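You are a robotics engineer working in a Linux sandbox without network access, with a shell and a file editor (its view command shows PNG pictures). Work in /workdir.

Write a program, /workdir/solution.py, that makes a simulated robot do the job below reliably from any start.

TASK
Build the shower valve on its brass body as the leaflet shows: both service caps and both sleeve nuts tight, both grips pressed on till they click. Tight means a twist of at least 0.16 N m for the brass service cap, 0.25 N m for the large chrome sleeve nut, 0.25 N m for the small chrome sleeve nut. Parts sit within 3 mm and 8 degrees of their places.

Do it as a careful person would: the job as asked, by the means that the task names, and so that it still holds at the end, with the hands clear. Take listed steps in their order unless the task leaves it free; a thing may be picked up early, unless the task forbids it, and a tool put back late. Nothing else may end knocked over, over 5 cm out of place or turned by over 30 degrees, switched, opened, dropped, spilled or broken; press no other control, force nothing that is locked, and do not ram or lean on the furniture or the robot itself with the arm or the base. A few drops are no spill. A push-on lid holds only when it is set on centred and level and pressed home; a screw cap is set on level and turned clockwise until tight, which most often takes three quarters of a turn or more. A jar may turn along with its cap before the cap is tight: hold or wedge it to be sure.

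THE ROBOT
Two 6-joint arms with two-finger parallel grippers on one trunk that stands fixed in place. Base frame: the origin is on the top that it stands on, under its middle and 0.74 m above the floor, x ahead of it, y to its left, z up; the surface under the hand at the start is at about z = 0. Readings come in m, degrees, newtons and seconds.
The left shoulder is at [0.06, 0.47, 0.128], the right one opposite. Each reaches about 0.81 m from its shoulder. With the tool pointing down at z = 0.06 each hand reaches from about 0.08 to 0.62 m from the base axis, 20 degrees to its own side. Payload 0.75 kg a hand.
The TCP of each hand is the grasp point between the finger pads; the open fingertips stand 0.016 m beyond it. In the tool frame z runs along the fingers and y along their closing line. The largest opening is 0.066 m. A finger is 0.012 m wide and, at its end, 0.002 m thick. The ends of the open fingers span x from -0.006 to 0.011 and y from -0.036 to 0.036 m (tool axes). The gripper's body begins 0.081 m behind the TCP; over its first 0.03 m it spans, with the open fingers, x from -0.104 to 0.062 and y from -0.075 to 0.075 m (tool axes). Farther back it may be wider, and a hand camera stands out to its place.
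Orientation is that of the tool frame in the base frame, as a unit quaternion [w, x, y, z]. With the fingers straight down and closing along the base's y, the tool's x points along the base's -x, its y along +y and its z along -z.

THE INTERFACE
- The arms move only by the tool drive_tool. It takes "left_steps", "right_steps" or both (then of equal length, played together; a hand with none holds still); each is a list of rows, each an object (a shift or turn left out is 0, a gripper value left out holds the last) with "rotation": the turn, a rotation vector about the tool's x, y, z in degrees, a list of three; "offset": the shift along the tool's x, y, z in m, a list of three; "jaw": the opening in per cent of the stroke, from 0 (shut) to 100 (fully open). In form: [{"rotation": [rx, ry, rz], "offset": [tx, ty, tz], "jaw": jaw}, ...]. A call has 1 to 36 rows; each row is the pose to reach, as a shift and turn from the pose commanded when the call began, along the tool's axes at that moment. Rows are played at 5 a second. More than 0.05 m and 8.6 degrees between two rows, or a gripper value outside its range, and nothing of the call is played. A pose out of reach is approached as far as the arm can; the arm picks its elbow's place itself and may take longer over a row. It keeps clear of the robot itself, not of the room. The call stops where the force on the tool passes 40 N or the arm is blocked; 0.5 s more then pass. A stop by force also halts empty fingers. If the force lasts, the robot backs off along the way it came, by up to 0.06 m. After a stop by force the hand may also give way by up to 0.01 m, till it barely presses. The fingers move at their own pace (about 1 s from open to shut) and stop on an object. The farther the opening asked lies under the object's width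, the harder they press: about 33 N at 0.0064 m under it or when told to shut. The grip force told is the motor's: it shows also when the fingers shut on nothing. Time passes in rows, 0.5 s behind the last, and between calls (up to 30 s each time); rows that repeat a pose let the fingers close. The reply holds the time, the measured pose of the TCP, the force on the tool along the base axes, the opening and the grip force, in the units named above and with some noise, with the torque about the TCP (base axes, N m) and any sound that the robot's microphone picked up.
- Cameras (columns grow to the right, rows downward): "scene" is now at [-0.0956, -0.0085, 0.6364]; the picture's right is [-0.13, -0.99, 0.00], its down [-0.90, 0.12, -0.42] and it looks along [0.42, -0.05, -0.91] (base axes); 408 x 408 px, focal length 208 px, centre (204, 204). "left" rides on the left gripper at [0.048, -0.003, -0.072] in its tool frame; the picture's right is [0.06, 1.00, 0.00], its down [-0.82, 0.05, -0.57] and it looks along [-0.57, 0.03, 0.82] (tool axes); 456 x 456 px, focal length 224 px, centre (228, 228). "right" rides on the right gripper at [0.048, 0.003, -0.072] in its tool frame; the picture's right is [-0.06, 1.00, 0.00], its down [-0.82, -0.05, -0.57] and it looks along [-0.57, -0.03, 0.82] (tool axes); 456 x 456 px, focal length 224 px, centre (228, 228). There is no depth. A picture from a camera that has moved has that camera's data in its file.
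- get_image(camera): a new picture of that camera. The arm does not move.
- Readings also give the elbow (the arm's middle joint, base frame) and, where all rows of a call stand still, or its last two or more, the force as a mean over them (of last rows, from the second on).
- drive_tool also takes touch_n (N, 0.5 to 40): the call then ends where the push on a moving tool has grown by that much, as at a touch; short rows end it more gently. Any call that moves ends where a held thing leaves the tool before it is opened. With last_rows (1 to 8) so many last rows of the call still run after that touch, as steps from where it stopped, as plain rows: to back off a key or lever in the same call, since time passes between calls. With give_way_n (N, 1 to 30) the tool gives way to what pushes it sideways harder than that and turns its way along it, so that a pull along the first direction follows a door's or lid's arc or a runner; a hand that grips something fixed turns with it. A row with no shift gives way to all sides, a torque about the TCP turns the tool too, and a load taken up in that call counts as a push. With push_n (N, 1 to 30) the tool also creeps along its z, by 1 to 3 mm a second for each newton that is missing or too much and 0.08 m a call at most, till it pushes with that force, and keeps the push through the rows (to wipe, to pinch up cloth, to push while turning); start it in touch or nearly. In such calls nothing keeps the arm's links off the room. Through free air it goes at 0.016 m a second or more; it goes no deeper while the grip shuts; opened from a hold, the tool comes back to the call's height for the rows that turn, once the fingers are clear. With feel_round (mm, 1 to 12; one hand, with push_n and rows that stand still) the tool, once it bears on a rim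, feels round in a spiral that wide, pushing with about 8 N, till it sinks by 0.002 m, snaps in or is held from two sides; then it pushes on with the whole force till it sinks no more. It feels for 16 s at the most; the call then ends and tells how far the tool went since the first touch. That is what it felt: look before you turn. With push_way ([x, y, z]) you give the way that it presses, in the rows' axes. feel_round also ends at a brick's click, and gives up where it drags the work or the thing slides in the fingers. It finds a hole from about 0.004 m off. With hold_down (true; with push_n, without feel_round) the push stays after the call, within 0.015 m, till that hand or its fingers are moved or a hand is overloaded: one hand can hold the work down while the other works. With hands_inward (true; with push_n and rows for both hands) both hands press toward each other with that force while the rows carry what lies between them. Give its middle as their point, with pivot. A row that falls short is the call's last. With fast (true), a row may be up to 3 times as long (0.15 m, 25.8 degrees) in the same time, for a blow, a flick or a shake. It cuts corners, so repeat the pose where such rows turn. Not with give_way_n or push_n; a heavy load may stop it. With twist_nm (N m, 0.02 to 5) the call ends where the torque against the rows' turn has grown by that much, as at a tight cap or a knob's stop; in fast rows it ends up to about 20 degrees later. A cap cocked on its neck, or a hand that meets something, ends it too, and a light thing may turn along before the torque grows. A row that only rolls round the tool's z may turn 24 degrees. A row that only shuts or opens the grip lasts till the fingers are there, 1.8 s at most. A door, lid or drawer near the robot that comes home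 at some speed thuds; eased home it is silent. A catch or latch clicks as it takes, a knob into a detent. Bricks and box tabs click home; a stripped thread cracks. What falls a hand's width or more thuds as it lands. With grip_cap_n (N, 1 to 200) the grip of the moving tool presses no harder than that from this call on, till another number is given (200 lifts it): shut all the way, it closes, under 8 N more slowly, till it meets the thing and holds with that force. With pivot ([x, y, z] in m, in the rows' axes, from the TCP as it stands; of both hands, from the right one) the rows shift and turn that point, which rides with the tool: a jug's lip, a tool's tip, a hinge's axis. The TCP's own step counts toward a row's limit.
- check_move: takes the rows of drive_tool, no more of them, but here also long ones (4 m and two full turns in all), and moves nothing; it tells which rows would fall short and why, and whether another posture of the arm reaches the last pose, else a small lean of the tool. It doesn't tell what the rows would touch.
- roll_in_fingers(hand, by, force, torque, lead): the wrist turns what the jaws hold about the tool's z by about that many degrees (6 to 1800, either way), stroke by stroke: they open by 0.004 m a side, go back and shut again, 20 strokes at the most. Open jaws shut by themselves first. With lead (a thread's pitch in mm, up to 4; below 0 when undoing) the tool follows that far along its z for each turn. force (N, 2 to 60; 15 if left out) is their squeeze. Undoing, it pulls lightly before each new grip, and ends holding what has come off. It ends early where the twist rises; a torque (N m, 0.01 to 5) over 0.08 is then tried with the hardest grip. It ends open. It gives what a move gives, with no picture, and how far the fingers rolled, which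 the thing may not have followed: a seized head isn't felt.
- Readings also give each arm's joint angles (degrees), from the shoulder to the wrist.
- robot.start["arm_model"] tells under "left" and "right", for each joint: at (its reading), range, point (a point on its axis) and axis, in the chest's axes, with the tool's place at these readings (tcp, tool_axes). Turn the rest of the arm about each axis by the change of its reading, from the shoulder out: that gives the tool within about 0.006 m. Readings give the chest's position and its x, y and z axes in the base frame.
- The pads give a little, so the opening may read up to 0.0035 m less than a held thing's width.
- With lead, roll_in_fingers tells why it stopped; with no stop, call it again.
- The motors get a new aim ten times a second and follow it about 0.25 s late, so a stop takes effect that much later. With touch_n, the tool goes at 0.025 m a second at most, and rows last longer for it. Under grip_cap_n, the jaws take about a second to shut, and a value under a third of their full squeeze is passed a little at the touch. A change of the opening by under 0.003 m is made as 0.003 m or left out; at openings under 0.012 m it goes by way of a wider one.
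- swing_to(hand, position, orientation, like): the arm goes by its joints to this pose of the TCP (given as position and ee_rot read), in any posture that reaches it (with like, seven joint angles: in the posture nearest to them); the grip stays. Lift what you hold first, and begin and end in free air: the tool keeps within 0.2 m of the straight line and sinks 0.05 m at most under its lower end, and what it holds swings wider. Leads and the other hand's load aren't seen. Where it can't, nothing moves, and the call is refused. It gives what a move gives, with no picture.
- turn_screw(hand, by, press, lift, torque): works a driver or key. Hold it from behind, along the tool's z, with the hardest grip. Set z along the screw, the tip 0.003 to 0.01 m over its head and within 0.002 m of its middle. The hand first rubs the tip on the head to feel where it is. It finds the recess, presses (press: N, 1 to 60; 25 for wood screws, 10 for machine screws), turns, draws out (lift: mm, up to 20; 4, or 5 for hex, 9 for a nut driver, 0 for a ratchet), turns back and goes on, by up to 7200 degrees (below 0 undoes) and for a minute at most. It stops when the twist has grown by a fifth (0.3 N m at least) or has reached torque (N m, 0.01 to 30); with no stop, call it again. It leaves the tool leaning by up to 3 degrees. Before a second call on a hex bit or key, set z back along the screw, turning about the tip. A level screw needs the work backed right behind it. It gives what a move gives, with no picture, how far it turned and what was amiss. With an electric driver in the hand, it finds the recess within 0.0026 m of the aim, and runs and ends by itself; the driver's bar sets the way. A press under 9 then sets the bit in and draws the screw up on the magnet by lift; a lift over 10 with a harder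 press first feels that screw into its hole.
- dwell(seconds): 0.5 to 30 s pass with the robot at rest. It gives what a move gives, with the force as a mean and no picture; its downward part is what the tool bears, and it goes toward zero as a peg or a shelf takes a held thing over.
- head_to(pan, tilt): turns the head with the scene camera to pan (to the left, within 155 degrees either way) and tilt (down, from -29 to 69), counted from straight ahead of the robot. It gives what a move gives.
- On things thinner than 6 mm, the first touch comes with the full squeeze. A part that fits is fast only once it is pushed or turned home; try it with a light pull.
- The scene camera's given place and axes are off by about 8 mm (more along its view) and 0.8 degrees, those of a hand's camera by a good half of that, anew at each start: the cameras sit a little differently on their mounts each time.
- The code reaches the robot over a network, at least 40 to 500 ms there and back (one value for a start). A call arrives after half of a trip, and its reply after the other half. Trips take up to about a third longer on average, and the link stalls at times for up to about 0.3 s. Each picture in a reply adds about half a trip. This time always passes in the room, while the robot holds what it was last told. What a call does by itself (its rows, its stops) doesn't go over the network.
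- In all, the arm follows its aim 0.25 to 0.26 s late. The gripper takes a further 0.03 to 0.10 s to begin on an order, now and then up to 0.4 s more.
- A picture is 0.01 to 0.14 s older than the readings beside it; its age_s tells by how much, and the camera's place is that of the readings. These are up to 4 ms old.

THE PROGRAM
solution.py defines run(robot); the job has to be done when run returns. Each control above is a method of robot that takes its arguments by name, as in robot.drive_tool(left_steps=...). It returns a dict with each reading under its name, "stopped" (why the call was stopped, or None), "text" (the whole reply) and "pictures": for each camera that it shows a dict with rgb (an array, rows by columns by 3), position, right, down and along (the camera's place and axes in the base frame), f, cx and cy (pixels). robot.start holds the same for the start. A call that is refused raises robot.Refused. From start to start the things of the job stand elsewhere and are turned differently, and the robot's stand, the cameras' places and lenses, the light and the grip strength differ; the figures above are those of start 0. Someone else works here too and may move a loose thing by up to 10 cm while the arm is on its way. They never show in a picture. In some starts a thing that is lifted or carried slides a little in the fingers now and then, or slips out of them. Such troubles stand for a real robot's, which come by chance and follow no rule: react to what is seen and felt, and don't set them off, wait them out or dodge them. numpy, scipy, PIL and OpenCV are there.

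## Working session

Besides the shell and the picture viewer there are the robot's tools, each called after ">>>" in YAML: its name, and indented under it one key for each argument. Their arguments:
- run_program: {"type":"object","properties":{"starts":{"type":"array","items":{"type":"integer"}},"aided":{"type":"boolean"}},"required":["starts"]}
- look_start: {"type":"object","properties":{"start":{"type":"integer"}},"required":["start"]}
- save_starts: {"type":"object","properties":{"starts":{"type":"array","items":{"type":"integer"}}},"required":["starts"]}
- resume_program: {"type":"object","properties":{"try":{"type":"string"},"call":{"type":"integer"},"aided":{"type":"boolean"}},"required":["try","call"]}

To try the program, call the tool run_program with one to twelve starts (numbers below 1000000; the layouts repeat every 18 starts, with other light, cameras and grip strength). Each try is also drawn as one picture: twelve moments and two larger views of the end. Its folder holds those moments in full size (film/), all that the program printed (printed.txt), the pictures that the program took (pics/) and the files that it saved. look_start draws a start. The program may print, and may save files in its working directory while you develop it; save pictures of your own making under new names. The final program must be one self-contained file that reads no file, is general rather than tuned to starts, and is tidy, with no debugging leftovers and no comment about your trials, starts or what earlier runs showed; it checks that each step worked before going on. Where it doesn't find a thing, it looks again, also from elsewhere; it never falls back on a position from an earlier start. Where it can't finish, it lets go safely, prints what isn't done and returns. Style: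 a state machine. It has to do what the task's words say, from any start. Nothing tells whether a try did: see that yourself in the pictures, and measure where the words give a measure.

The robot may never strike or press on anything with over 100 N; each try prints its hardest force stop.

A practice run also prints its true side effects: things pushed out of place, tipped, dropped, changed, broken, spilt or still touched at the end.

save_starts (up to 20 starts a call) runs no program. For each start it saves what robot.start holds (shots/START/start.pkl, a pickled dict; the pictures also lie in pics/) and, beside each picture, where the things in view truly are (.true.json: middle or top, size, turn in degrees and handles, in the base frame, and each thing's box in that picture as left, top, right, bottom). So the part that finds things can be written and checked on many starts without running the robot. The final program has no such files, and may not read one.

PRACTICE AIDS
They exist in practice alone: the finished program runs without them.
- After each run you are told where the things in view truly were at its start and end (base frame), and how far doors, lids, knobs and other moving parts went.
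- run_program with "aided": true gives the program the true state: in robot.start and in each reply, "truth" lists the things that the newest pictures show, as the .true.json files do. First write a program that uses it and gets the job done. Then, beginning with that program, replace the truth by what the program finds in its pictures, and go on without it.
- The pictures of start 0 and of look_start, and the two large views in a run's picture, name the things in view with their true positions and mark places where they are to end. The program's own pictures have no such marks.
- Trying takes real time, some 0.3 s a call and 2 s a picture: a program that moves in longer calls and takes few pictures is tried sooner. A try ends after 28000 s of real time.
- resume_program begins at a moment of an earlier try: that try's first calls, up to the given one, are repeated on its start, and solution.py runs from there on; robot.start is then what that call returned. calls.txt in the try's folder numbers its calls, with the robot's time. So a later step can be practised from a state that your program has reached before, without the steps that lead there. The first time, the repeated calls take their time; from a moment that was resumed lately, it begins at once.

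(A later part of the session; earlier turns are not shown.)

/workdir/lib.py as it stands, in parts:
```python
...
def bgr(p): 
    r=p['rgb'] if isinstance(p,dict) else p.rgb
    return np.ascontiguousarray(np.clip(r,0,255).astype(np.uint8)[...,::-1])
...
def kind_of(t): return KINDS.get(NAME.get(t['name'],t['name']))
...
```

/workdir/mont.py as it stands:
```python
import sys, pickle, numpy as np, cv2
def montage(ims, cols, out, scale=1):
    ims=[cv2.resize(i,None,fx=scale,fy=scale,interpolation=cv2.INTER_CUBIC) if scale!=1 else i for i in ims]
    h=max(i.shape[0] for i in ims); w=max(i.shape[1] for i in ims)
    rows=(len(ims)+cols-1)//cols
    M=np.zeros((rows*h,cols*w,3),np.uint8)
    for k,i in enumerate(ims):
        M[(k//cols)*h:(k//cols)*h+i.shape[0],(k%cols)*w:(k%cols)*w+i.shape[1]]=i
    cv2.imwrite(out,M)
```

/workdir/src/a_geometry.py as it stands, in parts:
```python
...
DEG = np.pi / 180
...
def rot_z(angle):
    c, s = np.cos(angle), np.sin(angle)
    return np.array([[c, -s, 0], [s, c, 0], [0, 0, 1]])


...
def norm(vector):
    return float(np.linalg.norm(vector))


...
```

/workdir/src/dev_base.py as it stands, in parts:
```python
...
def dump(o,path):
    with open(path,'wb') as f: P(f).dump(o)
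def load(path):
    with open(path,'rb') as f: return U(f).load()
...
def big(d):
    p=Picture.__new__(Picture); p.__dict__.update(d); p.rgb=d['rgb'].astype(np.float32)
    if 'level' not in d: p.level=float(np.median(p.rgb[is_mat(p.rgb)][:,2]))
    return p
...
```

```bash
cd /workdir; cat src/c_parts.py src/d_arm.py
```

```text
# --------------------------------------------------------------------------
# The loose parts. Each is a stack of cylinders; its frame lies in the middle
# of its foot, with z along its axis.
# --------------------------------------------------------------------------

BACKGROUND, GREEN, RED, BLUE, BRASS, WHITE, BLACK, GREY = range(8)


class Kind:
    """A kind of part. Tiers are (foot, top, radius, colour of the side, colour of the ends), in mm."""

    def __init__(self, name, tiers):
        self.name = name
        tiers = np.array(tiers, float)
        self.foot, self.top, self.radii = tiers[:, :3].T * MM
        self.colours = tiers[:, 3:].astype(int)
        self.height, self.radius = self.top.max(), self.radii.max()

    def cast(self, eye, rays):
        """The colours and distances that rays from eye meet, all in the part's frame."""
        rays = rays[..., None, :]
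        square = (rays[..., :2] ** 2).sum(-1) + 1e-12
        middle = -(rays[..., :2] @ eye[:2]) / square
        half = middle ** 2 - (eye[:2] @ eye[:2] - self.radii ** 2) / square
        root = np.sqrt(np.maximum(half, 0))
        ends = [(level - eye[2]) / (rays[..., 2] + 1e-12) for level in (self.foot, self.top)]
        enter = np.maximum(middle - root, np.minimum(*ends))
        hit = (half > 0) & (enter < np.minimum(middle + root, np.maximum(*ends)))
        colours = np.where(enter > middle - root, self.colours[:, 1], self.colours[:, 0])
        distance = np.where(hit, enter, np.inf)
        first = distance.argmin(-1)[..., None]
        return np.where(hit.any(-1), np.take_along_axis(colours, first, -1)[..., 0], BACKGROUND), distance.min(-1)

    def edges(self, eye):
        """Points on the rims and on the sides' outlines, with their tangents and outward directions."""
        points, tangents, outward = [], [], []
        for foot, top, radius in zip(self.foot, self.top, self.radii):
            angles = np.linspace(0, 2 * np.pi, int(12 + radius / (0.6 * MM)), endpoint=False)
            ring = np.c_[np.cos(angles), np.sin(angles), 0 * angles]
            for level in (top,) if top - foot < MM else (foot, top):
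                points.append(radius * ring + level * UP)
                tangents.append(np.cross(UP, ring))
                outward.append(ring)
            levels = np.arange(foot + MM, top - 0.5 * MM, 2 * MM)
            if norm(eye[:2]) > 1.3 * radius and len(levels):
                for angle in np.arctan2(eye[1], eye[0]) + np.array([-1, 1]) * np.arccos(radius / norm(eye[:2])):
                    out = np.tile([np.cos(angle), np.sin(angle), 0], (len(levels), 1))
                    points.append(radius * out + levels[:, None] * UP)
                    tangents.append(0 * out + UP)
                    outward.append(out)
        return np.vstack(points), np.vstack(tangents), np.vstack(outward)


KINDS = {kind.name: kind for kind in (
    Kind("strainer", [(0, 2, 7.7, BLACK, BLACK), (2, 23, 7.7, GREY, GREY), (23, 30, 8, BLACK, BLACK)]),
    Kind("check valve", [(0, 18, 5.7, WHITE, WHITE), (18, 28, 8, GREEN, GREEN)]),
    Kind("service cap", [(0, 34, 15.8, BRASS, BRASS)]),
    Kind("thermostat cartridge", [(0, 8, 15.5, BRASS, BRASS), (8, 18, 15.5, GREY, GREY), (18, 28.5, 15.5, BRASS, BRASS),
                                  (28.5, 32.3, 19.5, BRASS, BRASS), (32.3, 47, 12.5, WHITE, WHITE), (47, 66, 4.5, BRASS, BRASS)]),
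    Kind("flow cartridge", [(0, 8, 12, BLUE, BLUE), (8, 15, 12, GREY, GREY), (15, 25, 12, BLUE, BLUE),
                            (25, 28.7, 15.5, BLUE, BLUE), (28.7, 39, 10, WHITE, WHITE), (39, 58, 4, BRASS, BRASS)]),
    Kind("large nut", [(0, 22, 25.7, GREY, WHITE), (22, 22.05, 13, BLACK, BLACK)]),
    Kind("small nut", [(0, 22, 21.7, GREY, WHITE), (22, 22.05, 10.5, BLACK, BLACK)]),
    Kind("stop ring", [(0, 9, 20, RED, RED), (9, 9.05, 13, BACKGROUND, BACKGROUND)]),
    Kind("temperature grip", [(0, 27.5, 23, GREY, WHITE), (27.5, 28, 16, RED, RED)]),
    Kind("flow grip", [(0, 27.5, 19, GREY, WHITE), (27.5, 28, 12.5, BLACK, BLACK)]),
)}


def ramp(value, low, high):
    return np.clip((value - low) / (high - low), 0, 1)


def likeness(colour, level):
    """How much colours look like each class, from 0 to 1. Level is the brightness of the mat."""
    red, green, blue = np.moveaxis(np.log(colour + 8), -1, 0)
    light = np.maximum(np.maximum(red, green), blue) - np.log(level + 8)
    warm = red - blue
    plain = ramp(np.abs(red - green), 0.4, 0.25) * ramp(np.abs(green - blue), 0.4, 0.25)
    classes = np.zeros(colour.shape[:-1] + (8,), np.float32)
    classes[..., GREEN] = ramp(green - np.maximum(red, blue), 0.05, 0.25)
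    classes[..., RED] = ramp(red - np.maximum(green, blue), 0.5, 0.8)
    classes[..., BLUE] = ramp(-warm, 0.55, 0.9)
    classes[..., BRASS] = ramp(green - blue, 0.25, 0.55) * ramp(red - green, 0.0, 0.1) * ramp(red - green, 0.9, 0.7)
    classes[..., WHITE] = plain * ramp(warm, -0.17, -0.05) * ramp(light, -0.6, -0.2)
    classes[..., BLACK] = ramp(light, -0.55, -1.0) * ramp(np.abs(warm), 0.8, 0.5)
    classes[..., BACKGROUND] = classes[..., GREY] = plain * ramp(warm, -0.03, -0.15) * ramp(light, -1.2, -0.8)
    return classes


def part_edges(picture, kind, part):
    """The edges that the part should show in the picture, and the colours on both their sides."""
    to_part = inverse(part)
    eye = apply(to_part, picture.camera[:3, 3])
    points, tangents, outward = kind.edges(eye)
    camera = to_part @ picture.camera
    pixels, normals = image_normals(picture, camera, points, tangents, outward)
    near, far = (np.stack([kind.cast(eye, picture.rays(pixels + side * gap * normals) @ part[:3, :3])[0]
                           for side in (-1, 1)], 1) for gap in (0.15, 2.0))
    plain = np.isin(near, (BACKGROUND, GREY))
    seen = kind.cast(eye, points - eye)[1] > 0.995
    keep = seen & (near[:, 0] != near[:, 1]) & ~plain.all(1) & (near == far).all(1) & picture.shows(pixels)
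    return points[keep], pixels[keep], normals[keep], near[keep]


def fit_part(picture, kind, part, sigma, reaches=(8, 4, 2.5, 2), hidden=None):
    """Refines a part's pose on its edges. Gives it and the share of the edges that were found there."""
    start, share = part, 0.0
    for reach in reaches:
        points, pixels, normals, colours = part_edges(picture, kind, part)
        if hidden is not None:
            points, pixels, normals, colours = (a[~hidden(apply(part, points), pixels)] for a in (points, pixels, normals, colours))
        if len(points) < 10:
            return start, 0.0
        search = EdgeSearch(picture.rgb, pixels, normals, reach)
        sides = likeness(np.stack([search.inside, search.outside]), picture.level)
        match = np.ones(search.drop.shape[:2])
        for side in (0, 1):
            colour = colours[:, side, None, None]
            change = np.take_along_axis(sides[side] - sides[1 - side], colour, 2)[..., 0]
            match = np.minimum(match, np.where(np.isin(colour[..., 0], (BACKGROUND, GREY)), 1, change))
        strength = np.linalg.norm(search.drop, axis=2)
        found, strength = search.best(strength, match > 0.25)
        good = strength > 6
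        if good.sum() < 8:
            return start, 0.0

        def misses(change):
            return ((picture.project(apply(nudged(part, change), points[good])) - found[good]) * normals[good]).sum(1)

        change, _ = robust_fit(misses, difference(part, start), sigma, max(0.4, reach / 6), 1.0)
        share = float((np.abs(misses(change)) < 1.0).sum() / len(points))
        picture.debug = (found[good], misses(change), points[good], normals[good])
        part = nudged(part, change)
    return part, share

# --------------------------------------------------------------------------
# An arm. Its readings differ from its true pose by joint offsets and sag,
# which are learned from pictures of the board. All poses here are true ones.
# --------------------------------------------------------------------------

ERROR_SIGMA = np.r_[np.array([1.5, 1.5, 1.5, 3, 3, 2]) * DEG, [6 * MM] * 3, [0.5 * DEG] * 3,
                    np.array([0.1, 0.3, 1.0, 1.0]) * DEG]
SIGHT_SIGMA = np.array([0.5 * MM] * 3 + [0.1 * DEG] * 3)
BACKLASH = np.array([0.4, 1.9, 1.3, 0.9, 1.0, 1.0]) * DEG
ROW_SHIFT = 35 * MM
ROW_TURN = 7.5 * DEG
MAX_ROWS = 36


class Arm:
    def __init__(self, robot, side):
        self.robot, self.side = robot, side
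        start = robot.start
        model = start["arm_model"][side]
        self.sign = 1 if side == "left" else -1
        self.shoulder = np.array(start["chest position"]) + model["point"][1]
        self.errors = np.zeros(len(ERROR_SIGMA))
        self.jaw = 100.0
        self.lag = np.zeros(6)
        self.take(start)
        self.command = forward(self.joints, self.shoulder)
        picture = Picture(start["pictures"][side])
        self.tint = picture.tint
        self.nominal_mount = inverse(self.command) @ picture.camera

    # ---- readings and the error model

    def take(self, reply):
        self.reply = reply
        w, x, y, z = reply[self.side + "_ee_rot"]
        read = pose(reply[self.side + "_position"], Rotation.from_quat([x, y, z, w]).as_matrix())
        self.joints = solve_joints(read, self.shoulder)
        self.opening = reply[self.side + "_opening"]

    def offsets(self, joints, errors):
        return errors[:6] + np.r_[0, errors[12:] * gravity_load(joints), 0]

    def tool_at(self, joints, errors=None):
        errors = self.errors if errors is None else errors
        return forward(joints + self.offsets(joints, errors), self.shoulder)

    def mount(self, errors=None):
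        return nudged(self.nominal_mount, (self.errors if errors is None else errors)[6:12])

    def joints_for(self, tool):
        joints = solve_joints(tool, self.shoulder)
        return joints - self.offsets(joints - self.errors[:6], self.errors)

    @property
    def tool(self):
        return self.tool_at(self.joints)

    def reaches(self, tool):
        joints = self.joints_for(tool)
        straight = solve_joints(tool, self.shoulder)[2] < JOINT_LOW[2]
        return not straight and bool(((joints > JOINT_LOW) & (joints < JOINT_HIGH)).all())

    def look(self):
        picture = Picture(self.robot.get_image(camera=self.side)["pictures"][self.side], self.tint)
        self.tint = picture.tint
        picture.joints, picture.opening, picture.tool = self.joints, self.opening, self.tool
        picture.camera = picture.tool @ self.mount()
        return picture

    # ---- poses in the arm's own terms

    def heading(self, point):
        return np.arctan2(point[1] - self.shoulder[1], point[0] - self.shoulder[0])

    def facing(self, point, roll=0.0, lean=0.0, sway=0.0):
        """Fingers down at a point: rolled at the wrist, their tips leaning outward and swaying to the left."""
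        return pose(point, rot_z(self.heading(point)) @ turn([sway, -lean, 0]) @ rot_y(np.pi) @ rot_z(roll))

    def terms(self, tool):
        """Heading, radius, height, roll, lean and sway of a pose."""
        point = tool[:3, 3]
        local = rot_z(self.heading(point)).T @ tool[:3, :3]
        tilt = turn_between(-UP, local[:, 2])
        rolled = rot_y(np.pi).T @ tilt.T @ local
        sway, lean, _ = turn_vector(tilt) * [1, -1, 0]
        return np.array([self.heading(point), norm((point - self.shoulder)[:2]), point[2],
                         np.arctan2(rolled[1, 0], rolled[0, 0]), lean, sway])

    def from_terms(self, terms):
        heading, radius, height = terms[:3]
        point = np.r_[self.shoulder[:2] + radius * np.array([np.cos(heading), np.sin(heading)]), height]
        return self.facing(point, *terms[3:])

    def within_reach(self, tool):
        """The pose, leaning outward as far as the arm needs to get there."""
        terms = self.terms(tool)
        for extra in np.arange(0, 50, 1.0) * DEG:
            leaning = self.from_terms(terms + [0, 0, 0, 0, extra, 0])
            if self.reaches(leaning):
                return leaning
        raise Trouble(f"the {self.side} hand cannot reach {tool[:3, 3].round(3)}")

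    def arc(self, start, end, shift=ROW_SHIFT):
        """Poses from start to end, swinging round the shoulder."""
        first, last = self.terms(start), self.terms(end)
        step = last - first
        length = norm([step[0] * max(first[1], last[1]), step[1], step[2]])
        angle = norm([step[0] - step[3], step[4], step[5]]) + 0.3 * norm(step[4:])
        count = int(np.ceil(max(length / shift, angle / ROW_TURN, 1e-6)))
        poses = [self.from_terms(first + step * k / count) for k in range(1, count)]
        return [self.within_reach(tool) for tool in poses] + [end]

    # ---- motion

    def play(self, commands, jaw=None, **options):
        """Plays commanded poses, in the frame of the readings. Gives why it stopped, or None."""
        if jaw is not None:
            self.jaw = float(np.clip(100 * jaw / FULL_OPENING, 0, 100))
        poses, previous = [], self.command
        for command in commands:
            change = difference(command, previous)
            count = int(np.ceil(max(norm(change[:3]) / 0.048, norm(change[3:]) / (8.3 * DEG), 1e-6)))
            poses += [nudged(previous, change * k / count) for k in range(1, count + 1)]
            previous = command
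        for first in range(0, len(poses), MAX_ROWS):
            chunk = poses[first:first + MAX_ROWS]
            steps = [inverse(self.command) @ command for command in chunk]
            rows = [{"offset": step[:3, 3].tolist(), "rotation": (turn_vector(step[:3, :3]) / DEG).tolist(),
                     "jaw": self.jaw} for step in steps]
            self.take(self.robot.drive_tool(**{self.side + "_steps": rows}, **options))
            self.command = chunk[-1]
            if self.reply["stopped"]:
                self.resync()
                return self.reply["stopped"]
        return None

    def resync(self):
        """Takes the reading for the commanded pose, after the robot has chosen that itself."""
        self.command = forward(self.joints + self.lag, self.shoulder)

    def command_for(self, tool, extra=0.0):
        return forward(self.joints_for(tool) + self.lag + extra, self.shoulder)

    def follow(self, poses, **options):
        return self.play([self.command_for(tool) for tool in poses], **options)

    def go(self, *waypoints, jaw=None, shift=ROW_SHIFT):
        """A free move through waypoints, which has to arrive."""
        poses = [self.tool]
        for waypoint in waypoints:
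            poses += self.arc(poses[-1], waypoint, shift)
        stopped = self.follow(poses[1:] + poses[-1:], jaw=jaw)
        if stopped:
            raise Trouble(f"the {self.side} hand was stopped: {stopped}")
        if norm(difference(self.tool, poses[-1])[:3]) > 25 * MM:
            self.lag[:] = 0
            self.resync()
            raise Trouble(f"the {self.side} hand did not arrive")

    def settle(self, target, tolerance=0.5 * MM, point=(0, 0, 0), tries=5, jaw=None):
        """Comes down onto a pose, always from the same side of each joint's friction, till it is there."""
        goal = self.joints_for(target)
        way = np.sign(goal - self.joints_for(raised(target, 10 * MM)))
        way[[0, 3, 5]] = 1
        for _ in range(tries):
            commands = [self.command_for(target, -share * way * BACKLASH) for share in (1, 1, 0.6, 0.3, 0.1, 0, 0)]
            stopped = self.play(commands, jaw=jaw)
            if stopped:
                raise Trouble(f"the {self.side} hand was stopped: {stopped}")
            miss = apply(self.tool, point) - apply(target, point)
            tilt = norm(difference(self.tool, target)[3:])
            if norm(miss[:2]) < tolerance and abs(miss[2]) < 3 * tolerance and tilt < DEG:
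                break
            self.lag += np.clip(goal - self.joints, -3 * DEG, 3 * DEG)
        return miss

    def set_jaw(self, opening, rows=1, **options):
        return self.play([self.command] * rows, jaw=opening, **options)


def whitening(information, slop):
    """The weight of a measured pose, given its information and what the model can't explain."""
    total = information - information @ np.linalg.solve(information + np.diag(1 / slop ** 2), information)
    values, vectors = np.linalg.eigh((total + total.T) / 2)
    return np.sqrt(np.maximum(values, 0))[:, None] * vectors.T


class Calibration:
    """The body's pose and both arms' errors, fitted to sightings of the board and of the fingers."""

    def __init__(self, arms, body):
        self.arms = arms
        self.rough = np.r_[body[:2, 3], np.arctan2(body[1, 0], body[0, 0])]
        self.place = self.rough.copy()
        self.sightings = []
        self.fingers = []

    @property
    def body(self):
        return self.body_at(self.place)

    @staticmethod
    def body_at(place):
        return pose([place[0], place[1], 0], rot_z(place[2]))

    def add_sighting(self, arm, joints, camera, information):
        self.sightings.append((self.arms.index(arm), joints, camera, whitening(information, SIGHT_SIGMA)))

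    def add_fingers(self, arm, mount, information):
        self.fingers.append((self.arms.index(arm), mount, whitening(information, SIGHT_SIGMA * 0.6)))

    def solve(self):
        sigma = np.r_[0.02, 0.02, 4 * DEG, ERROR_SIGMA, ERROR_SIGMA]

        def unpack(scaled):
            values = scaled * sigma
            return self.rough + values[:3], values[3:].reshape(2, -1)

        def misses(scaled):
            place, errors = unpack(scaled)
            to_body = inverse(self.body_at(place))
            mounts = [arm.mount(error) for arm, error in zip(self.arms, errors)]
            seen = [weight @ difference(to_body @ self.arms[i].tool_at(joints, errors[i]) @ mounts[i], camera)
                    for i, joints, camera, weight in self.sightings]
            seen += [weight @ difference(mounts[i], mount) for i, mount, weight in self.fingers]
            return np.concatenate([scaled] + [miss / (1 + miss @ miss / 25) ** 0.25 for miss in seen])

        start = np.r_[self.place - self.rough, self.arms[0].errors, self.arms[1].errors] / sigma
        self.place, errors = unpack(least_squares(misses, start, ftol=1e-4, max_nfev=15).x)
        for arm, error in zip(self.arms, errors):
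            arm.errors = error
```

```bash
cd /workdir; cat src/dev_base.py src/dev_cal.py src/dev_mech.py src/dev_run.py lib.py mk.sh; ls runs; ls shots/0; cat shots/0/pics/*scene.true.json | head -60
```

```text
import pickle, time, io, os
np.set_printoptions(precision=2,suppress=True,linewidth=200)
LOG=[]
G=globals()
class P(pickle.Pickler):
    def persistent_id(self,o):
        if o is G.get('ROBOT'): return 'ROBOT'
        if isinstance(o,type) and G.get(o.__name__) is o and o.__module__==__name__: return 'class:'+o.__name__
        for table in ('KINDS','PORTS'):
            for k,v in G.get(table,{}).items():
                if v is o: return table+':'+k
class U(pickle.Unpickler):
    def persistent_load(self,p):
        if p=='ROBOT': return G.get('ROBOT')
        a,b=p.split(':'); return G[b] if a=='class' else G[a][b]
def dump(o,path):
    with open(path,'wb') as f: P(f).dump(o)
def load(path):
    with open(path,'rb') as f: return U(f).load()
def small(pic):
    return dict({k:v for k,v in pic.__dict__.items() if k in('level','tint','size','focal','centre','camera','joints','opening','tool')},rgb=np.clip(pic.rgb,0,255).round().astype(np.uint8))
def big(d):
    p=Picture.__new__(Picture); p.__dict__.update(d); p.rgb=d['rgb'].astype(np.float32)
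    if 'level' not in d: p.level=float(np.median(p.rgb[is_mat(p.rgb)][:,2]))
    return p
def keep(arm,pic,tag,**kw):
    LOG.append(dict(side=arm.side,tag=tag,pic=small(pic),mount=arm.mount(),**kw))
def view_of(arm,target,distance,roll,lean=0,sway=0,ray=-0.2):
    ray=unit(np.array([ray,0,1.0])); eye=arm.nominal_mount[:3,3]
    for extra in np.arange(0,60,2)*DEG:
        tool=arm.facing(target,roll,lean+extra,sway)
        tool[:3,3]-=tool[:3,:3]@(eye+ray*distance)
        if arm.reaches(tool) and arm.reaches(raised(tool,0.02)): return tool
park=lambda a:a.facing(np.array([0.30,0.45*a.sign,0.22]))
def calibrate(robot):
    arms=[Arm(robot,'left'),Arm(robot,'right')]
    for a in arms: a.go(park(a))
    scene=Picture(robot.get_image(camera='scene')['pictures']['scene'])
    body=locate_board(scene); leaf=locate_leaflet(scene,body)
    cal=Calibration(arms,body)
    for arm in arms:
        pics=[]
        for k,(dist,roll,lean,sway) in enumerate([(0.30,0,10,0),(0.26,-70,0,8),(0.23,-110,5,0),(0.25,-20,-8,-12),(0.24,60,0,0),(0.23,110,12,8),(0.36,0,42,0)]):
            target=apply(cal.body,[0.03,0,0.012])
            arm.go(view_of(arm,target,dist,roll*DEG*arm.sign,lean*DEG,sway*DEG*arm.sign))
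            pic=arm.look(); pics.append(pic)
            body=locate_board(pic,cal.body) if k==0 else cal.body
            c0=inverse(body)@pic.camera
            cam,info,n=track_body(pic,c0,[0.02]*3+[4*DEG]*3,(25,15,8,4,3,2),PORTS)
            keep(arm,pic,'cal',cam=cam,info=info,n=n)
            if n>40: cal.add_sighting(arm,pic.joints,cam,info)
            if k==2: cal.add_fingers(arm,*measure_fingers(pics,arm.nominal_mount))
            cal.solve()
        print(arm.errors/np.r_[[DEG]*6,[MM]*3,[DEG]*7],cal.place/[MM,MM,DEG])
        arm.go(park(arm))
    return arms,cal
NAME={"mesh strainer":"strainer","green check valve":"check valve","brass service cap":"service cap","large chrome sleeve nut":"large nut","small chrome sleeve nut":"small nut","red stop ring":"stop ring"}
class Spy:
    def __init__(s,r): s.r=r; s.start=r.start; s.Refused=r.Refused; s.truth=[]
    def __getattr__(s,n):
        def f(**k):
            a=getattr(s.r,n)(**k)
            if a.get('truth'): s.truth=a['truth']
            s.last=a; s.t=a.get('time_s',s.__dict__.get('t'))
            return a
        return f
def truth_near(kind,xy):
    c=[t for t in ROBOT.truth if NAME.get(t['name'],t['name'])==kind.name]
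    return min(c,key=lambda t:norm(np.array(t['centre'][:2])-xy[:2])) if c else None
def say(kind,xy,tag=''):
    t=truth_near(kind,np.array(xy)); print('  T',tag,kind.name,t and (t['centre'],t['tilt'],t['yaw'],t['foot_top_z']))
GX=3*MM
def hover(arm,tool,h): return arm.within_reach(raised(tool,h))
def travel(arm,tool,z=0.15,jaw=None):
    now=arm.tool
    arm.go(hover(arm,now,max(z-now[2,3],0.001)),hover(arm,tool,max(z-tool[2,3],0.001)),tool,jaw=jaw)
def pick(arm,kind,xy,tip,width,roll=0,lean=0):
    def grasp(part):
        tool=arm.facing(part[:3,3]+(tip+FINGERTIP)*UP,roll,lean); tool[:3,3]-=GX*tool[:3,0]; return tool
    part=pose([xy[0],xy[1],0])
    travel(arm,hover(arm,grasp(part),kind.height-tip+0.015),jaw=0.066)
    p=arm.look(); new,share=fit_part(p,kind,part,[0.01,0.01,0.003,0.3*DEG,0.3*DEG,1e-3],(20,10,5,3,2)); keep(arm,p,'table',kind=kind.name,part=new,truth=truth_near(kind,np.array(xy)))
    print(kind.name,'seen',difference(new,part)[:3]/MM,round(share,2))
    part=pose(new[:3,3])
    miss=arm.settle(grasp(part),1*MM,jaw=min(0.066,width+0.02)); 
    held=inverse(arm.tool)@part
    keep(arm,arm.look(),'around',kind=kind.name,part=part)
    arm.set_jaw(0,3); print(' miss',miss/MM,'opening',arm.opening,arm.reply[arm.side+'_finger_force'])
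    held[1,3]=0
    arm.go(hover(arm,arm.tool,0.06))
    p=arm.look(); new,share=fit_part(p,kind,arm.tool@held,[0.003]*3+[3*DEG]*3,(8,4,3,2)); keep(arm,p,'held',kind=kind.name,part=arm.tool@held,truth=truth_near(kind,arm.tool[:3,3]))
    print(' held',held[:3,3]/MM,difference(inverse(arm.tool)@new,held)/np.r_[[MM]*3,[DEG]*3],round(share,2)); say(kind,arm.tool[:3,3])
    return held
def tool_for(arm,held,point,roll=0):
    tool=arm.facing(point,roll)
    tool[:3,:3]=turn_between(tool[:3,:3]@held[:3,2],UP)@tool[:3,:3]
    tool[:3,3]=point-tool[:3,:3]@held[:3,3]
    return tool
def state(arm,held,point,tag=''):
    d=apply(arm.tool,held[:3,3])-point; r=arm.reply
    print('  ',tag,'foot',np.r_[d[:2],apply(arm.tool,held[:3,3])[2]]/MM,'F',r[arm.side+'_force'],'T',r[arm.side+'_torque'][2],r['stopped'],[l for l in r['text'].split('\n') if 'sound' in l.lower()])
def over(arm,cal,kind,held,port,z,roll=0):
    point=apply(cal.body,PORTS[port].place)+z*UP
    tool=tool_for(arm,held,point,roll)
    travel(arm,hover(arm,tool,0.015),0.13+held[2,3])
    miss=arm.settle(tool,0.3*MM,held[:3,3])
    p=arm.look(); c0=inverse(cal.body)@p.camera
    cam,info,n=track_body(p,c0,[0.002]*3+[0.4*DEG]*3,(4,3,2))
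    keep(arm,p,'over',kind=kind.name,part=arm.tool@held,truth=truth_near(kind,point),port=port)
    print(' over miss',miss/MM,'board',n,difference(cam,c0)/np.r_[[MM]*3,[DEG]*3]); say(kind,point)
    return tool,point
def down(arm,held,tool,point,depths):
    last=0
    for d in depths:
        arm.follow([raised(tool,-z*MM) for z in np.linspace(last,d,4)[1:]]+[raised(tool,-d*MM)]); last=d
        state(arm,held,point,f'cmd {(point[2]/MM-d):.0f}')
def release(arm,kind,point,width,up=0.04):
    arm.follow([arm.tool]*2); arm.set_jaw(width+0.012,2); arm.go(hover(arm,arm.tool,up)); keep(arm,arm.look(),'placed',kind=kind.name,truth=truth_near(kind,point)); say(kind,point,'placed')
def snap(name,*things): dump(things,name+'.pkl'); print('SNAP',name,ROBOT.t)
def screw(arm,kind,held,point,by,torque,lead=1.5,force=15,n=3):
    for i in range(n):
        r=ROBOT.roll_in_fingers(hand=arm.side,by=by,force=force,torque=torque,lead=lead); arm.take(r); arm.resync()

        print([l for l in r['text'].split('\n') if not l.startswith(('left_','right_','chest','head','time','right ','left ','stops so'))])
        state(arm,held,point); print(arm.opening, arm.joints/DEG); keep(arm,arm.look(),'screw'); say(kind,point)
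MOVES=[]
_play=Arm.play
def play(self,commands,jaw=None,**o):
    r=_play(self,commands,jaw,**o); a=self.reply
    MOVES.append(dict(side=self.side,cmd=solve_joints(self.command,self.shoulder),q=self.joints,F=a.get(self.side+'_mean force',a[self.side+'_force']),T=a[self.side+'_torque'],stopped=r,t=a['time_s'],opts=o))
    return r
Arm.play=play
STIFFNESS=np.array([300,300,300,80,80,10.0])
def yielding(arm,tool):
    q=arm.joints_for(tool); T=forward(q,arm.shoulder)
    _,J=slopes(lambda d:difference(forward(q+d,arm.shoulder),T),6)
    way=J.T@np.r_[T[:3,:3]@tool[:3,:3].T@-UP,0,0,0]
    return way/STIFFNESS, way@(way/STIFFNESS)
def sounds(r): return [l for l in r['text'].split('\n') if not l.startswith(('left_','right_','chest','head','time','right ','left ','stops so'))]
def press(arm,tool,held,point,depth,limit,step=2.5*MM,stall=2):
    force=0; stalls=0
    for i in range(60):
        sunk=tool[2,3]-arm.tool[2,3]
        if sunk>depth: break
        goal=raised(tool,-sunk-step); way,give=yielding(arm,goal)
        arm.play([arm.command_for(goal,way*force)]*2)
        moved=tool[2,3]-arm.tool[2,3]-sunk
        d=apply(arm.tool,held[:3,3])-point
        print(f'{force:.0f}:{(d[2]+point[2])/MM:.1f}({arm.reply[arm.side+"_force"][2]:.0f})',*sounds(arm.reply),end=' ')
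        stalls=stalls+1 if force>=limit and moved<0.3*MM else 0
        if stalls>=stall: break
        force=np.clip(force+(step-moved)/give,0,limit)
    print(); return force
def strokes(arm,kind,held,point,n,push=4,squeeze=0.003,limit=0.15):
    axis=arm.tool; width=2*kind.radius
    base=arm.joints_for(arm.facing(np.r_[point[:2],axis[2,3]]))
    def rolled(roll,dz=0,force=0):
        t=arm.facing(np.r_[point[:2],axis[2,3]+dz],roll); return arm.command_for(t,yielding(arm,t)[0]*force)
    def sweep(a,b,step,dz=0,force=0,**o):
        n=int(np.ceil(abs(b-a)/step)); return arm.play([rolled(x,dz,force) for x in np.linspace(a,b,n+1)[1:]],**o)
    roll=arm.terms(arm.tool)[3]; total=0
    for k in range(n):
        r=sweep(roll,160*DEG,8*DEG,-total/(2*np.pi)*0.0015,push,twist_nm=limit); new=arm.terms(arm.tool)[3]; total+=new-roll; roll=new
        state(arm,held,point,f'turned {total/DEG:.0f}'); keep(arm,arm.look(),'screw'); say(kind,point)
        if r: return rolled,roll,total
        arm.play([rolled(roll,-total/(2*np.pi)*0.0015)]*2,jaw=width+0.012); sweep(roll,-160*DEG,8*DEG,-total/(2*np.pi)*0.0015); roll=-160*DEG
        arm.set_jaw(width-squeeze,2); print(arm.opening,arm.reply[arm.side+'_finger_force'])
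def run(robot):
    G['ROBOT']=Spy(robot)
    (L,R),cal=load('/workdir/runs/013_start0/s7.pkl')
    try:
        for r in (0.55,0.42):
            tool=R.from_terms(np.array([-5*DEG,r,0.12,0,0,0])); R.go(R.facing(np.array([0.3,-0.2,0.2])),R.facing(np.array([0.4,-0.5,0.2])),tool); q=R.joints_for(tool)
            f=lambda d:forward(q+d*DEG,R.shoulder)
            for d in (-2,-1,0,0.25,0.5,0.75,1,1.5,1,0.5,0,-0.25,-0.5,-0.75,-1,-1.5):
                R.play([f(d*np.array([0.5,1,-1,1,1,1]))]*2); print(d,(R.joints-q)/DEG*[2,1,-1,1,1,1],R.reply["right_force"])
            for amp in (np.array([0.3,0.9,-0.6,0.5,0.5,0.5]),np.array([0.4,1.3,-0.9,0.7,0.7,0.7])):
              for hold in (1,2):
                for s in (1,-1):
                    R.play([f(s*2*np.array([0.5,1,-1,1,1,1]))]*2)
                    seq=[a*sg for a in (1,1,0.9,0.8) for sg in [1]*hold+[-1]*hold]
                    R.play([f(a*amp) for a in seq]+[f(0)]); print('dither',amp[1],hold,s,(R.joints-q)/DEG)
    finally:
        pickle.dump(dict(log=LOG,body=cal.body,moves=MOVES),open('log.pkl','wb'))
import glob,sys
from mont import montage
for f in sorted(glob.glob('/workdir/src/[a-z]_*.py')): exec(compile(open(f).read(),f,'exec'))
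exec(open('/workdir/src/dev_base.py').read())
def bgr(p): 
    r=p['rgb'] if isinstance(p,dict) else p.rgb
    return np.ascontiguousarray(np.clip(r,0,255).astype(np.uint8)[...,::-1])
def crop(p,point,half,scale,camera=None):
    c=p.project(np.array(point,float),camera); 
    M=np.array([[scale,0,(half-c[0])*scale],[0,scale,(half-c[1])*scale]])
    im=cv2.warpAffine(bgr(p),M,(2*half*scale,2*half*scale),flags=cv2.INTER_CUBIC)
    return im,(lambda px:np.asarray(px)@M[:,:2].T+M[:,2])
def dots(im,px,col=(0,255,255),r=1):
    for q in np.asarray(px).reshape(-1,2):
        if np.isfinite(q).all() and abs(q).max()<1e4: cv2.circle(im,(int(q[0]*16),int(q[1]*16)),int(r*16),col,-1,cv2.LINE_AA,4)
NAME={"mesh strainer":"strainer","green check valve":"check valve","brass service cap":"service cap","large chrome sleeve nut":"large nut","small chrome sleeve nut":"small nut","red stop ring":"stop ring"}
def kind_of(t): return KINDS.get(NAME.get(t['name'],t['name']))
def show_fit(p,kind,part,half=60,scale=4,flip=True,found=True):
    im,f=crop(p,apply(part,[0,0,kind.height/2]),half,scale)
    im=cv2.convertScaleAbs(im,alpha=1.3)
    pts,px,nn,cc=part_edges(p,kind,part); dots(im,f(px),(0,255,255),1)
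    if found and hasattr(p,'debug'): dots(im,f(p.debug[0]),(255,0,255),1)
    return np.ascontiguousarray(im[::-1,::-1]) if flip else im
cd /workdir; cat src/[a-z]_*.py src/dev_base.py "$@" > solution.py; python3 -m py_compile solution.py
002_start1
003_start0
004_start0
005_start0
005_start1
005_start2
006_start0
007_start0
008_start0
009_start0
010_start0
011_start0
012_start0
013_start0
014_start0
015_start0
016_start0
017_start0
pics
start.pkl
{"time_s": 0.0, "things": [{"name": "mesh strainer", "centre": [0.458, -0.046, 0.015], "size": [0.016, 0.016, 0.03], "yaw": 143.0, "tilt": 0, "foot_top_z": [0.0, 0.03], "box": [193, 135, 198, 144]}, {"name": "mesh strainer", "centre": [0.175, -0.043, 0.015], "size": [0.016, 0.016, 0.03], "yaw": -142.0, "tilt": 0, "foot_top_z": [0.0, 0.03], "box": [202, 204, 207, 212]}, {"name": "green check valve", "centre": [0.287, 0.17, 0.014], "size": [0.016, 0.016, 0.028], "yaw": 65.0, "tilt": 0, "foot_top_z": [0.0, 0.028], "box": [134, 181, 140, 188]}, {"name": "thermostat cartridge", "centre": [0.406, -0.228, 0.033], "size": [0.039, 0.039, 0.066], "yaw": -110.0, "tilt": 0, "foot_top_z": [0.0, 0.066], "box": [241, 135, 252, 151]}, {"name": "flow cartridge", "centre": [0.276, -0.472, 0.029], "size": [0.031, 0.031, 0.058], "yaw": 129.0, "tilt": 0, "foot_top_z": [0.0, 0.058], "box": [315, 160, 328, 173]}, {"name": "red stop ring", "centre": [0.337, 0.196, 0.005], "size": [0.04, 0.04, 0.009], "yaw": -92.0, "tilt": 0, "foot_top_z": [0.0, 0.009], "box": [125, 169, 137, 180]}, {"name": "brass service cap", "centre": [0.428, 0.146, 0.017], "size": [0.032, 0.032, 0.034], "yaw": -79.0, "tilt": 0, "foot_top_z": [0.0, 0.034], "box": [139, 145, 150, 157]}, {"name": "brass service cap", "centre": [0.442, 0.349, 0.017], "size": [0.032, 0.032, 0.034], "yaw":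 -107.0, "tilt": 0, "foot_top_z": [0.0, 0.034], "box": [82, 147, 95, 159]}, {"name": "large chrome sleeve nut", "centre": [0.208, -0.358, 0.011], "size": [0.052, 0.052, 0.022], "yaw": -17.0, "tilt": 0, "foot_top_z": [0.0, 0.022], "box": [286, 181, 304, 197]}, {"name": "temperature grip", "centre": [0.319, -0.369, 0.014], "size": [0.046, 0.046, 0.028], "yaw": 153.0, "tilt": 0, "foot_top_z": [0.0, 0.028], "box": [281, 154, 297, 169]}, {"name": "small chrome sleeve nut", "centre": [0.447, 0.03, 0.011], "size": [0.044, 0.044, 0.022], "yaw": 177.0, "tilt": 0, "foot_top_z": [0.0, 0.022], "box": [170, 138, 182, 151]}, {"name": "flow grip", "centre": [0.105, -0.172, 0.014], "size": [0.038, 0.038, 0.028], "yaw": -29.0, "tilt": 0, "foot_top_z": [0.0, 0.028], "box": [241, 216, 255, 231]}, {"name": "check valve holder", "centre": [0.22, 0.22, 0.007], "size": [0.1, 0.044, 0.014], "yaw": -90.0, "tilt": 0, "foot_top_z": [0.0, 0.014], "box": [106, 197, 139, 214]}, {"name": "leaflet", "centre": [0.599, 0.0, 0.133], "size": [0.42, 0.193, 0.265], "yaw": -90.0, "tilt": 0, "foot_top_z": [0.0, 0.265], "box": [108, 30, 238, 139]}]}
```

View /workdir/start0/pics/000_scene.png

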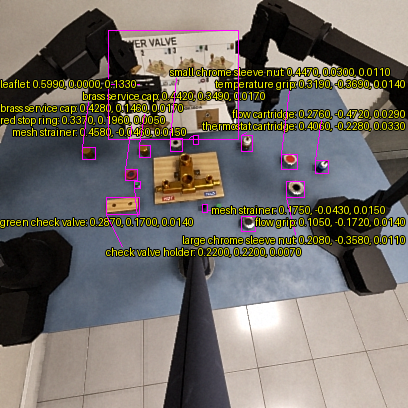

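```bash
cd /workdir; cat > t4.py <<'E'
exec(open('/workdir/lib.py').read())
import json
ims=[]
COL={'strainer':(80,80,80),'check valve':(0,160,0),'service cap':(0,170,220),'thermostat cartridge':(0,100,160),'flow cartridge':(255,0,0),'large nut':(150,150,150),'small nut':(190,190,190),'stop ring':(0,0,255),'temperature grip':(120,120,255),'flow grip':(0,0,0)}
ALL={}
for s in range(18):
    things=[]
    for f in sorted(glob.glob(f'shots/{s}/pics/*.true.json')):
        for t in json.load(open(f))['things']:
            if not any(u['name']==t['name'] and norm(np.array(u['centre'])-t['centre'])<0.005 for u in things): things.append(t)
    ALL[s]=things
    im=np.full((300,500,3),255,np.uint8)
    P=lambda x,y:(int(250-y*400),int(280-x*400))
    for sh in (0.47,-0.47):
        cv2.circle(im,P(0.06,sh),int(0.55*400),(220,220,200),1); cv2.circle(im,P(0.06,sh),20,(0,0,0),1)
    cv2.circle(im,P(0,0),10,(0,0,0),2)
    for t in things:
        k=kind_of(t)
        if k: cv2.circle(im,P(*t['centre'][:2]),int(k.radius*400),COL[k.name],-1)
        else:
            c=np.array(t['centre']); R=rot_z(t['yaw']*DEG); h=np.array(t['size'])/2
            pts=np.array([P(*(c+R@(h*[a,b,0]))[:2]) for a,b in((1,1),(1,-1),(-1,-1),(-1,1))]); cv2.polylines(im,[pts],True,(0,120,200),1)
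            if 'holder' in t['name']:
                b=c+[0.035,-0.22,0]; cv2.rectangle(im,P(b[0]-.045,b[1]-.115),P(b[0]+.14,b[1]+.115),(0,200,255),1)
    cv2.putText(im,f'{s} n={sum(1 for t in things if kind_of(t))}',(5,15),0,0.5,(0,0,0)); cv2.rectangle(im,(0,0),(499,299),(0,0,0))
    ims.append(im)
pickle.dump(ALL,open('layouts.pkl','wb'))
cv2.imwrite('v/a.png',np.vstack([np.hstack(ims[i:i+3]) for i in range(0,18,3)]))
E
python3 t4.py
```

```text
(no output)
```

View /workdir/v/a.png

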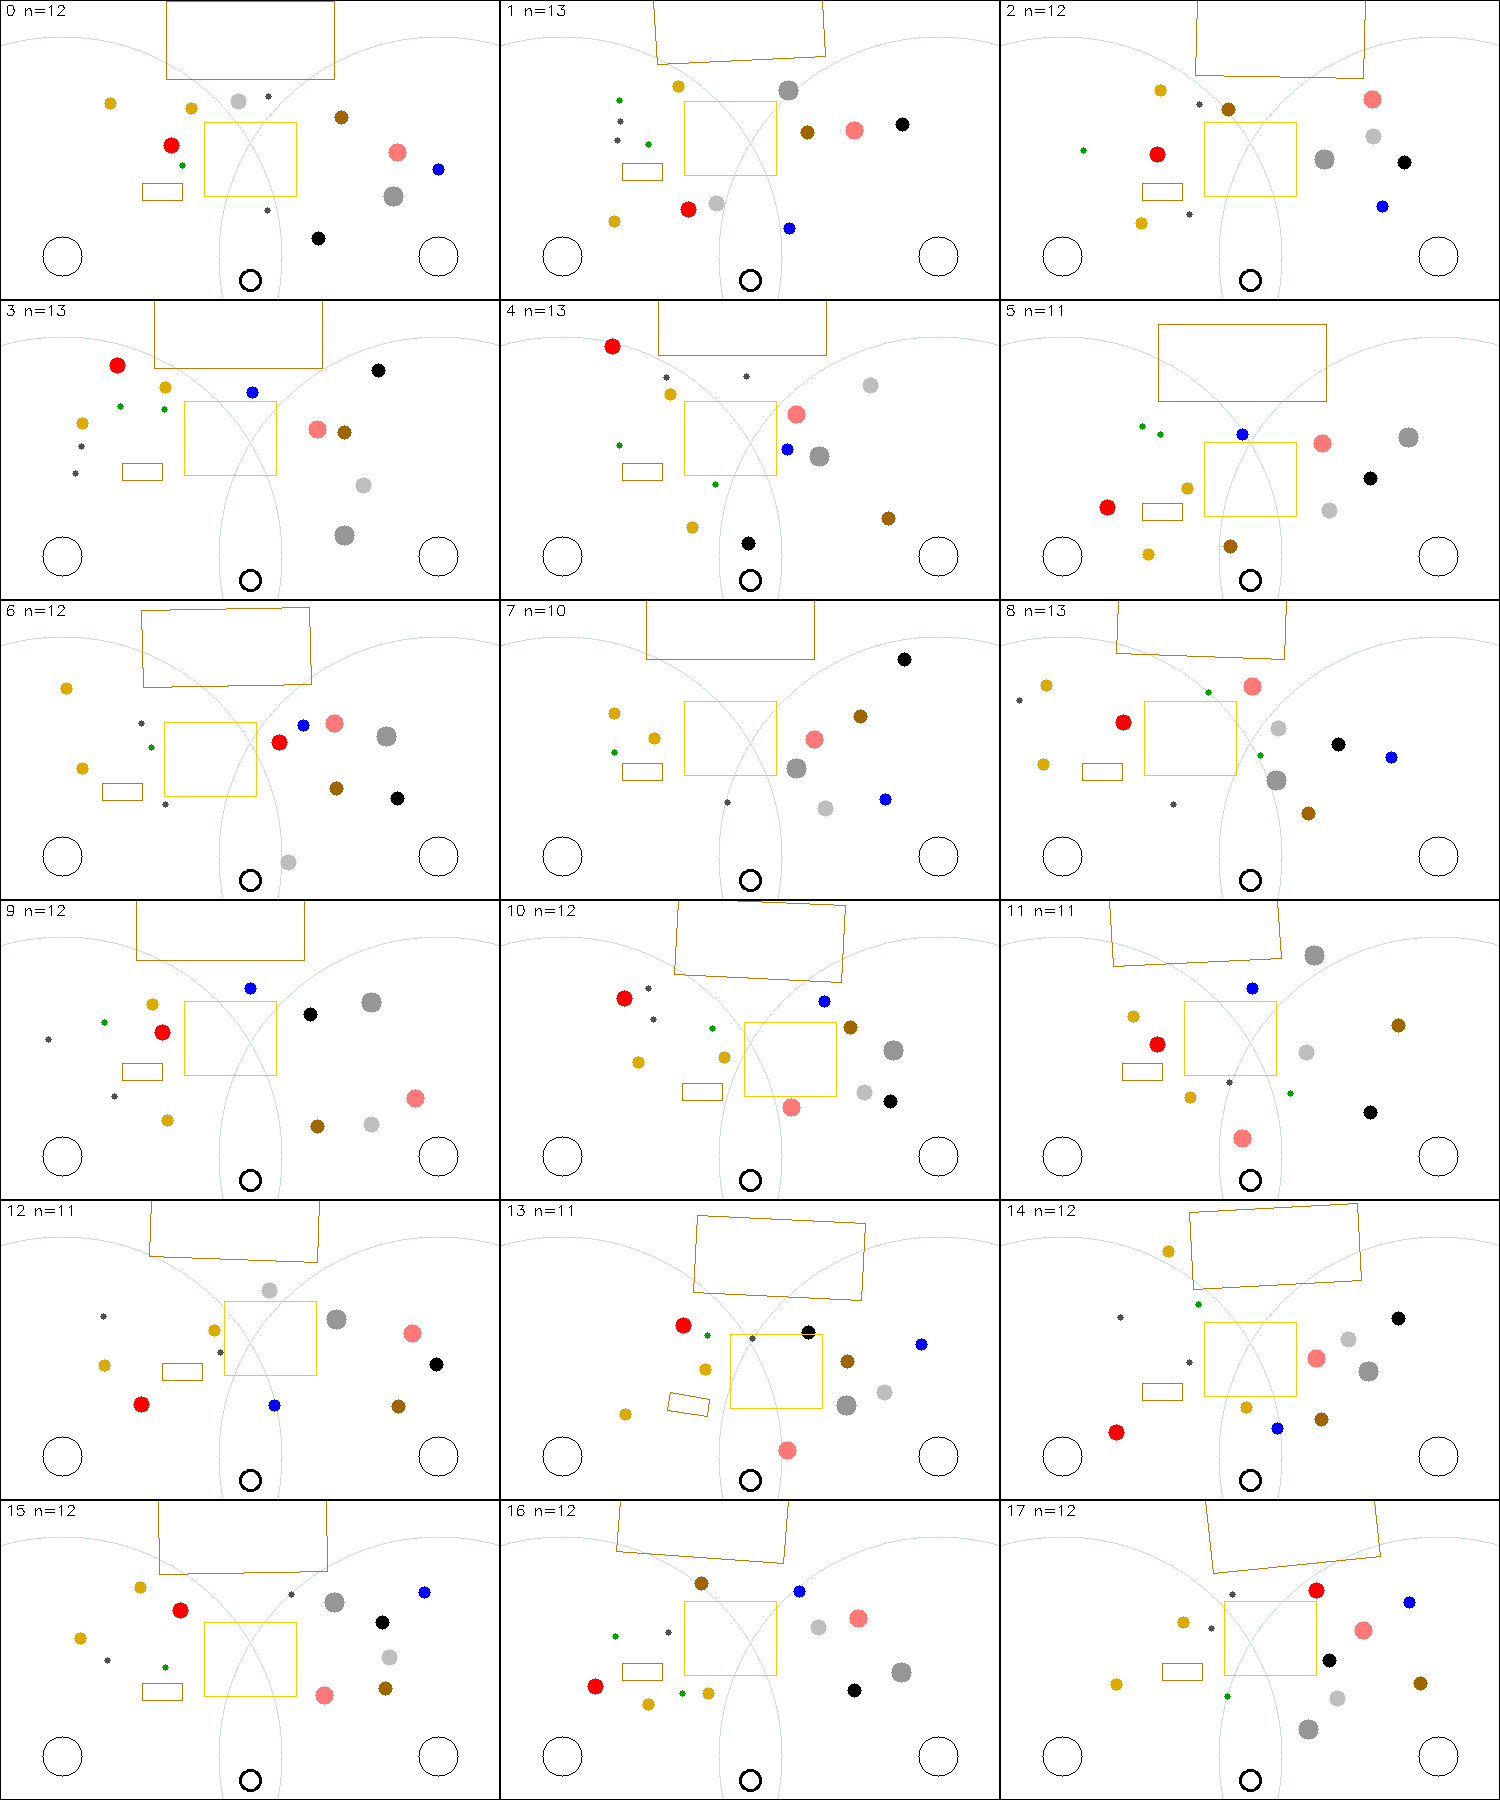

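```bash
cd /workdir
cat > t5.py <<'E'
exec(open('/workdir/lib.py').read())
d=pickle.load(open('runs/007_start0/log.pkl','rb'))
print(d.keys(), [(e['side'],e['tag']) for e in d['log']][:40])
body=d['body']
ims=[]
for e in [e for e in d['log'] if e['tag']=='cal'][:14:2][:6]:
    p=big(e['pic']); im=cv2.resize(bgr(p),None,fx=1.3,fy=1.3); ims.append(im[::-1,::-1])
cv2.imwrite('v/a.png',np.vstack([np.hstack(ims[:3]),np.hstack(ims[3:6])]))
s=pickle.load(open('shots/0/start.pkl','rb')); print(s['arm_model']['left']['range'], s.keys())
E
python3 t5.py; ls runs/015_start0 runs/015_start0/film
```

```text
dict_keys(['log', 'body']) [('left', 'cal'), ('left', 'cal'), ('left', 'cal'), ('left', 'cal'), ('left', 'cal'), ('left', 'cal'), ('left', 'cal'), ('right', 'cal'), ('right', 'cal'), ('right', 'cal'), ('right', 'cal'), ('right', 'cal'), ('right', 'cal'), ('right', 'cal'), ('left', 'side'), ('left', 'side'), ('left', 'side'), ('left', 'side'), ('right', 'side'), ('right', 'side'), ('right', 'side'), ('right', 'side'), ('right', 'side'), ('right', 'hand'), ('right', 'hand')]
[[-175.0, 175.0], [-104.0, 70.0], [0.0, 0.0], [2.0, 178.0], [-175.0, 175.0], [-105.0, 126.0], [-175.0, 175.0]] dict_keys(['stopped', 'text', 'time_s', 'left_position', 'left_ee_rot', 'left_force', 'left_torque', 'left_opening', 'left_finger_force', 'left_joint angles', 'left_elbow', 'right_position', 'right_ee_rot', 'right_force', 'right_torque', 'right_opening', 'right_finger_force', 'right_joint angles', 'right_elbow', 'chest position', 'chest axes', 'head pan, tilt', 'pictures', 'arm_model'])
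runs/015_start0:
calls.txt
film
film.png
log.pkl
pics
printed.txt
s10.pkl
s11.pkl
s12.pkl
s13.pkl
s14.pkl
solution.py

runs/015_start0/film:
00_694s.png
01_731s.png
02_771s.png
03_771s.png
04_815s.png
05_858s.png
06_904s.png
07_952s.png
08_1003s.png
09_1003s.png
10_1057s.png
11_1090s.png
```

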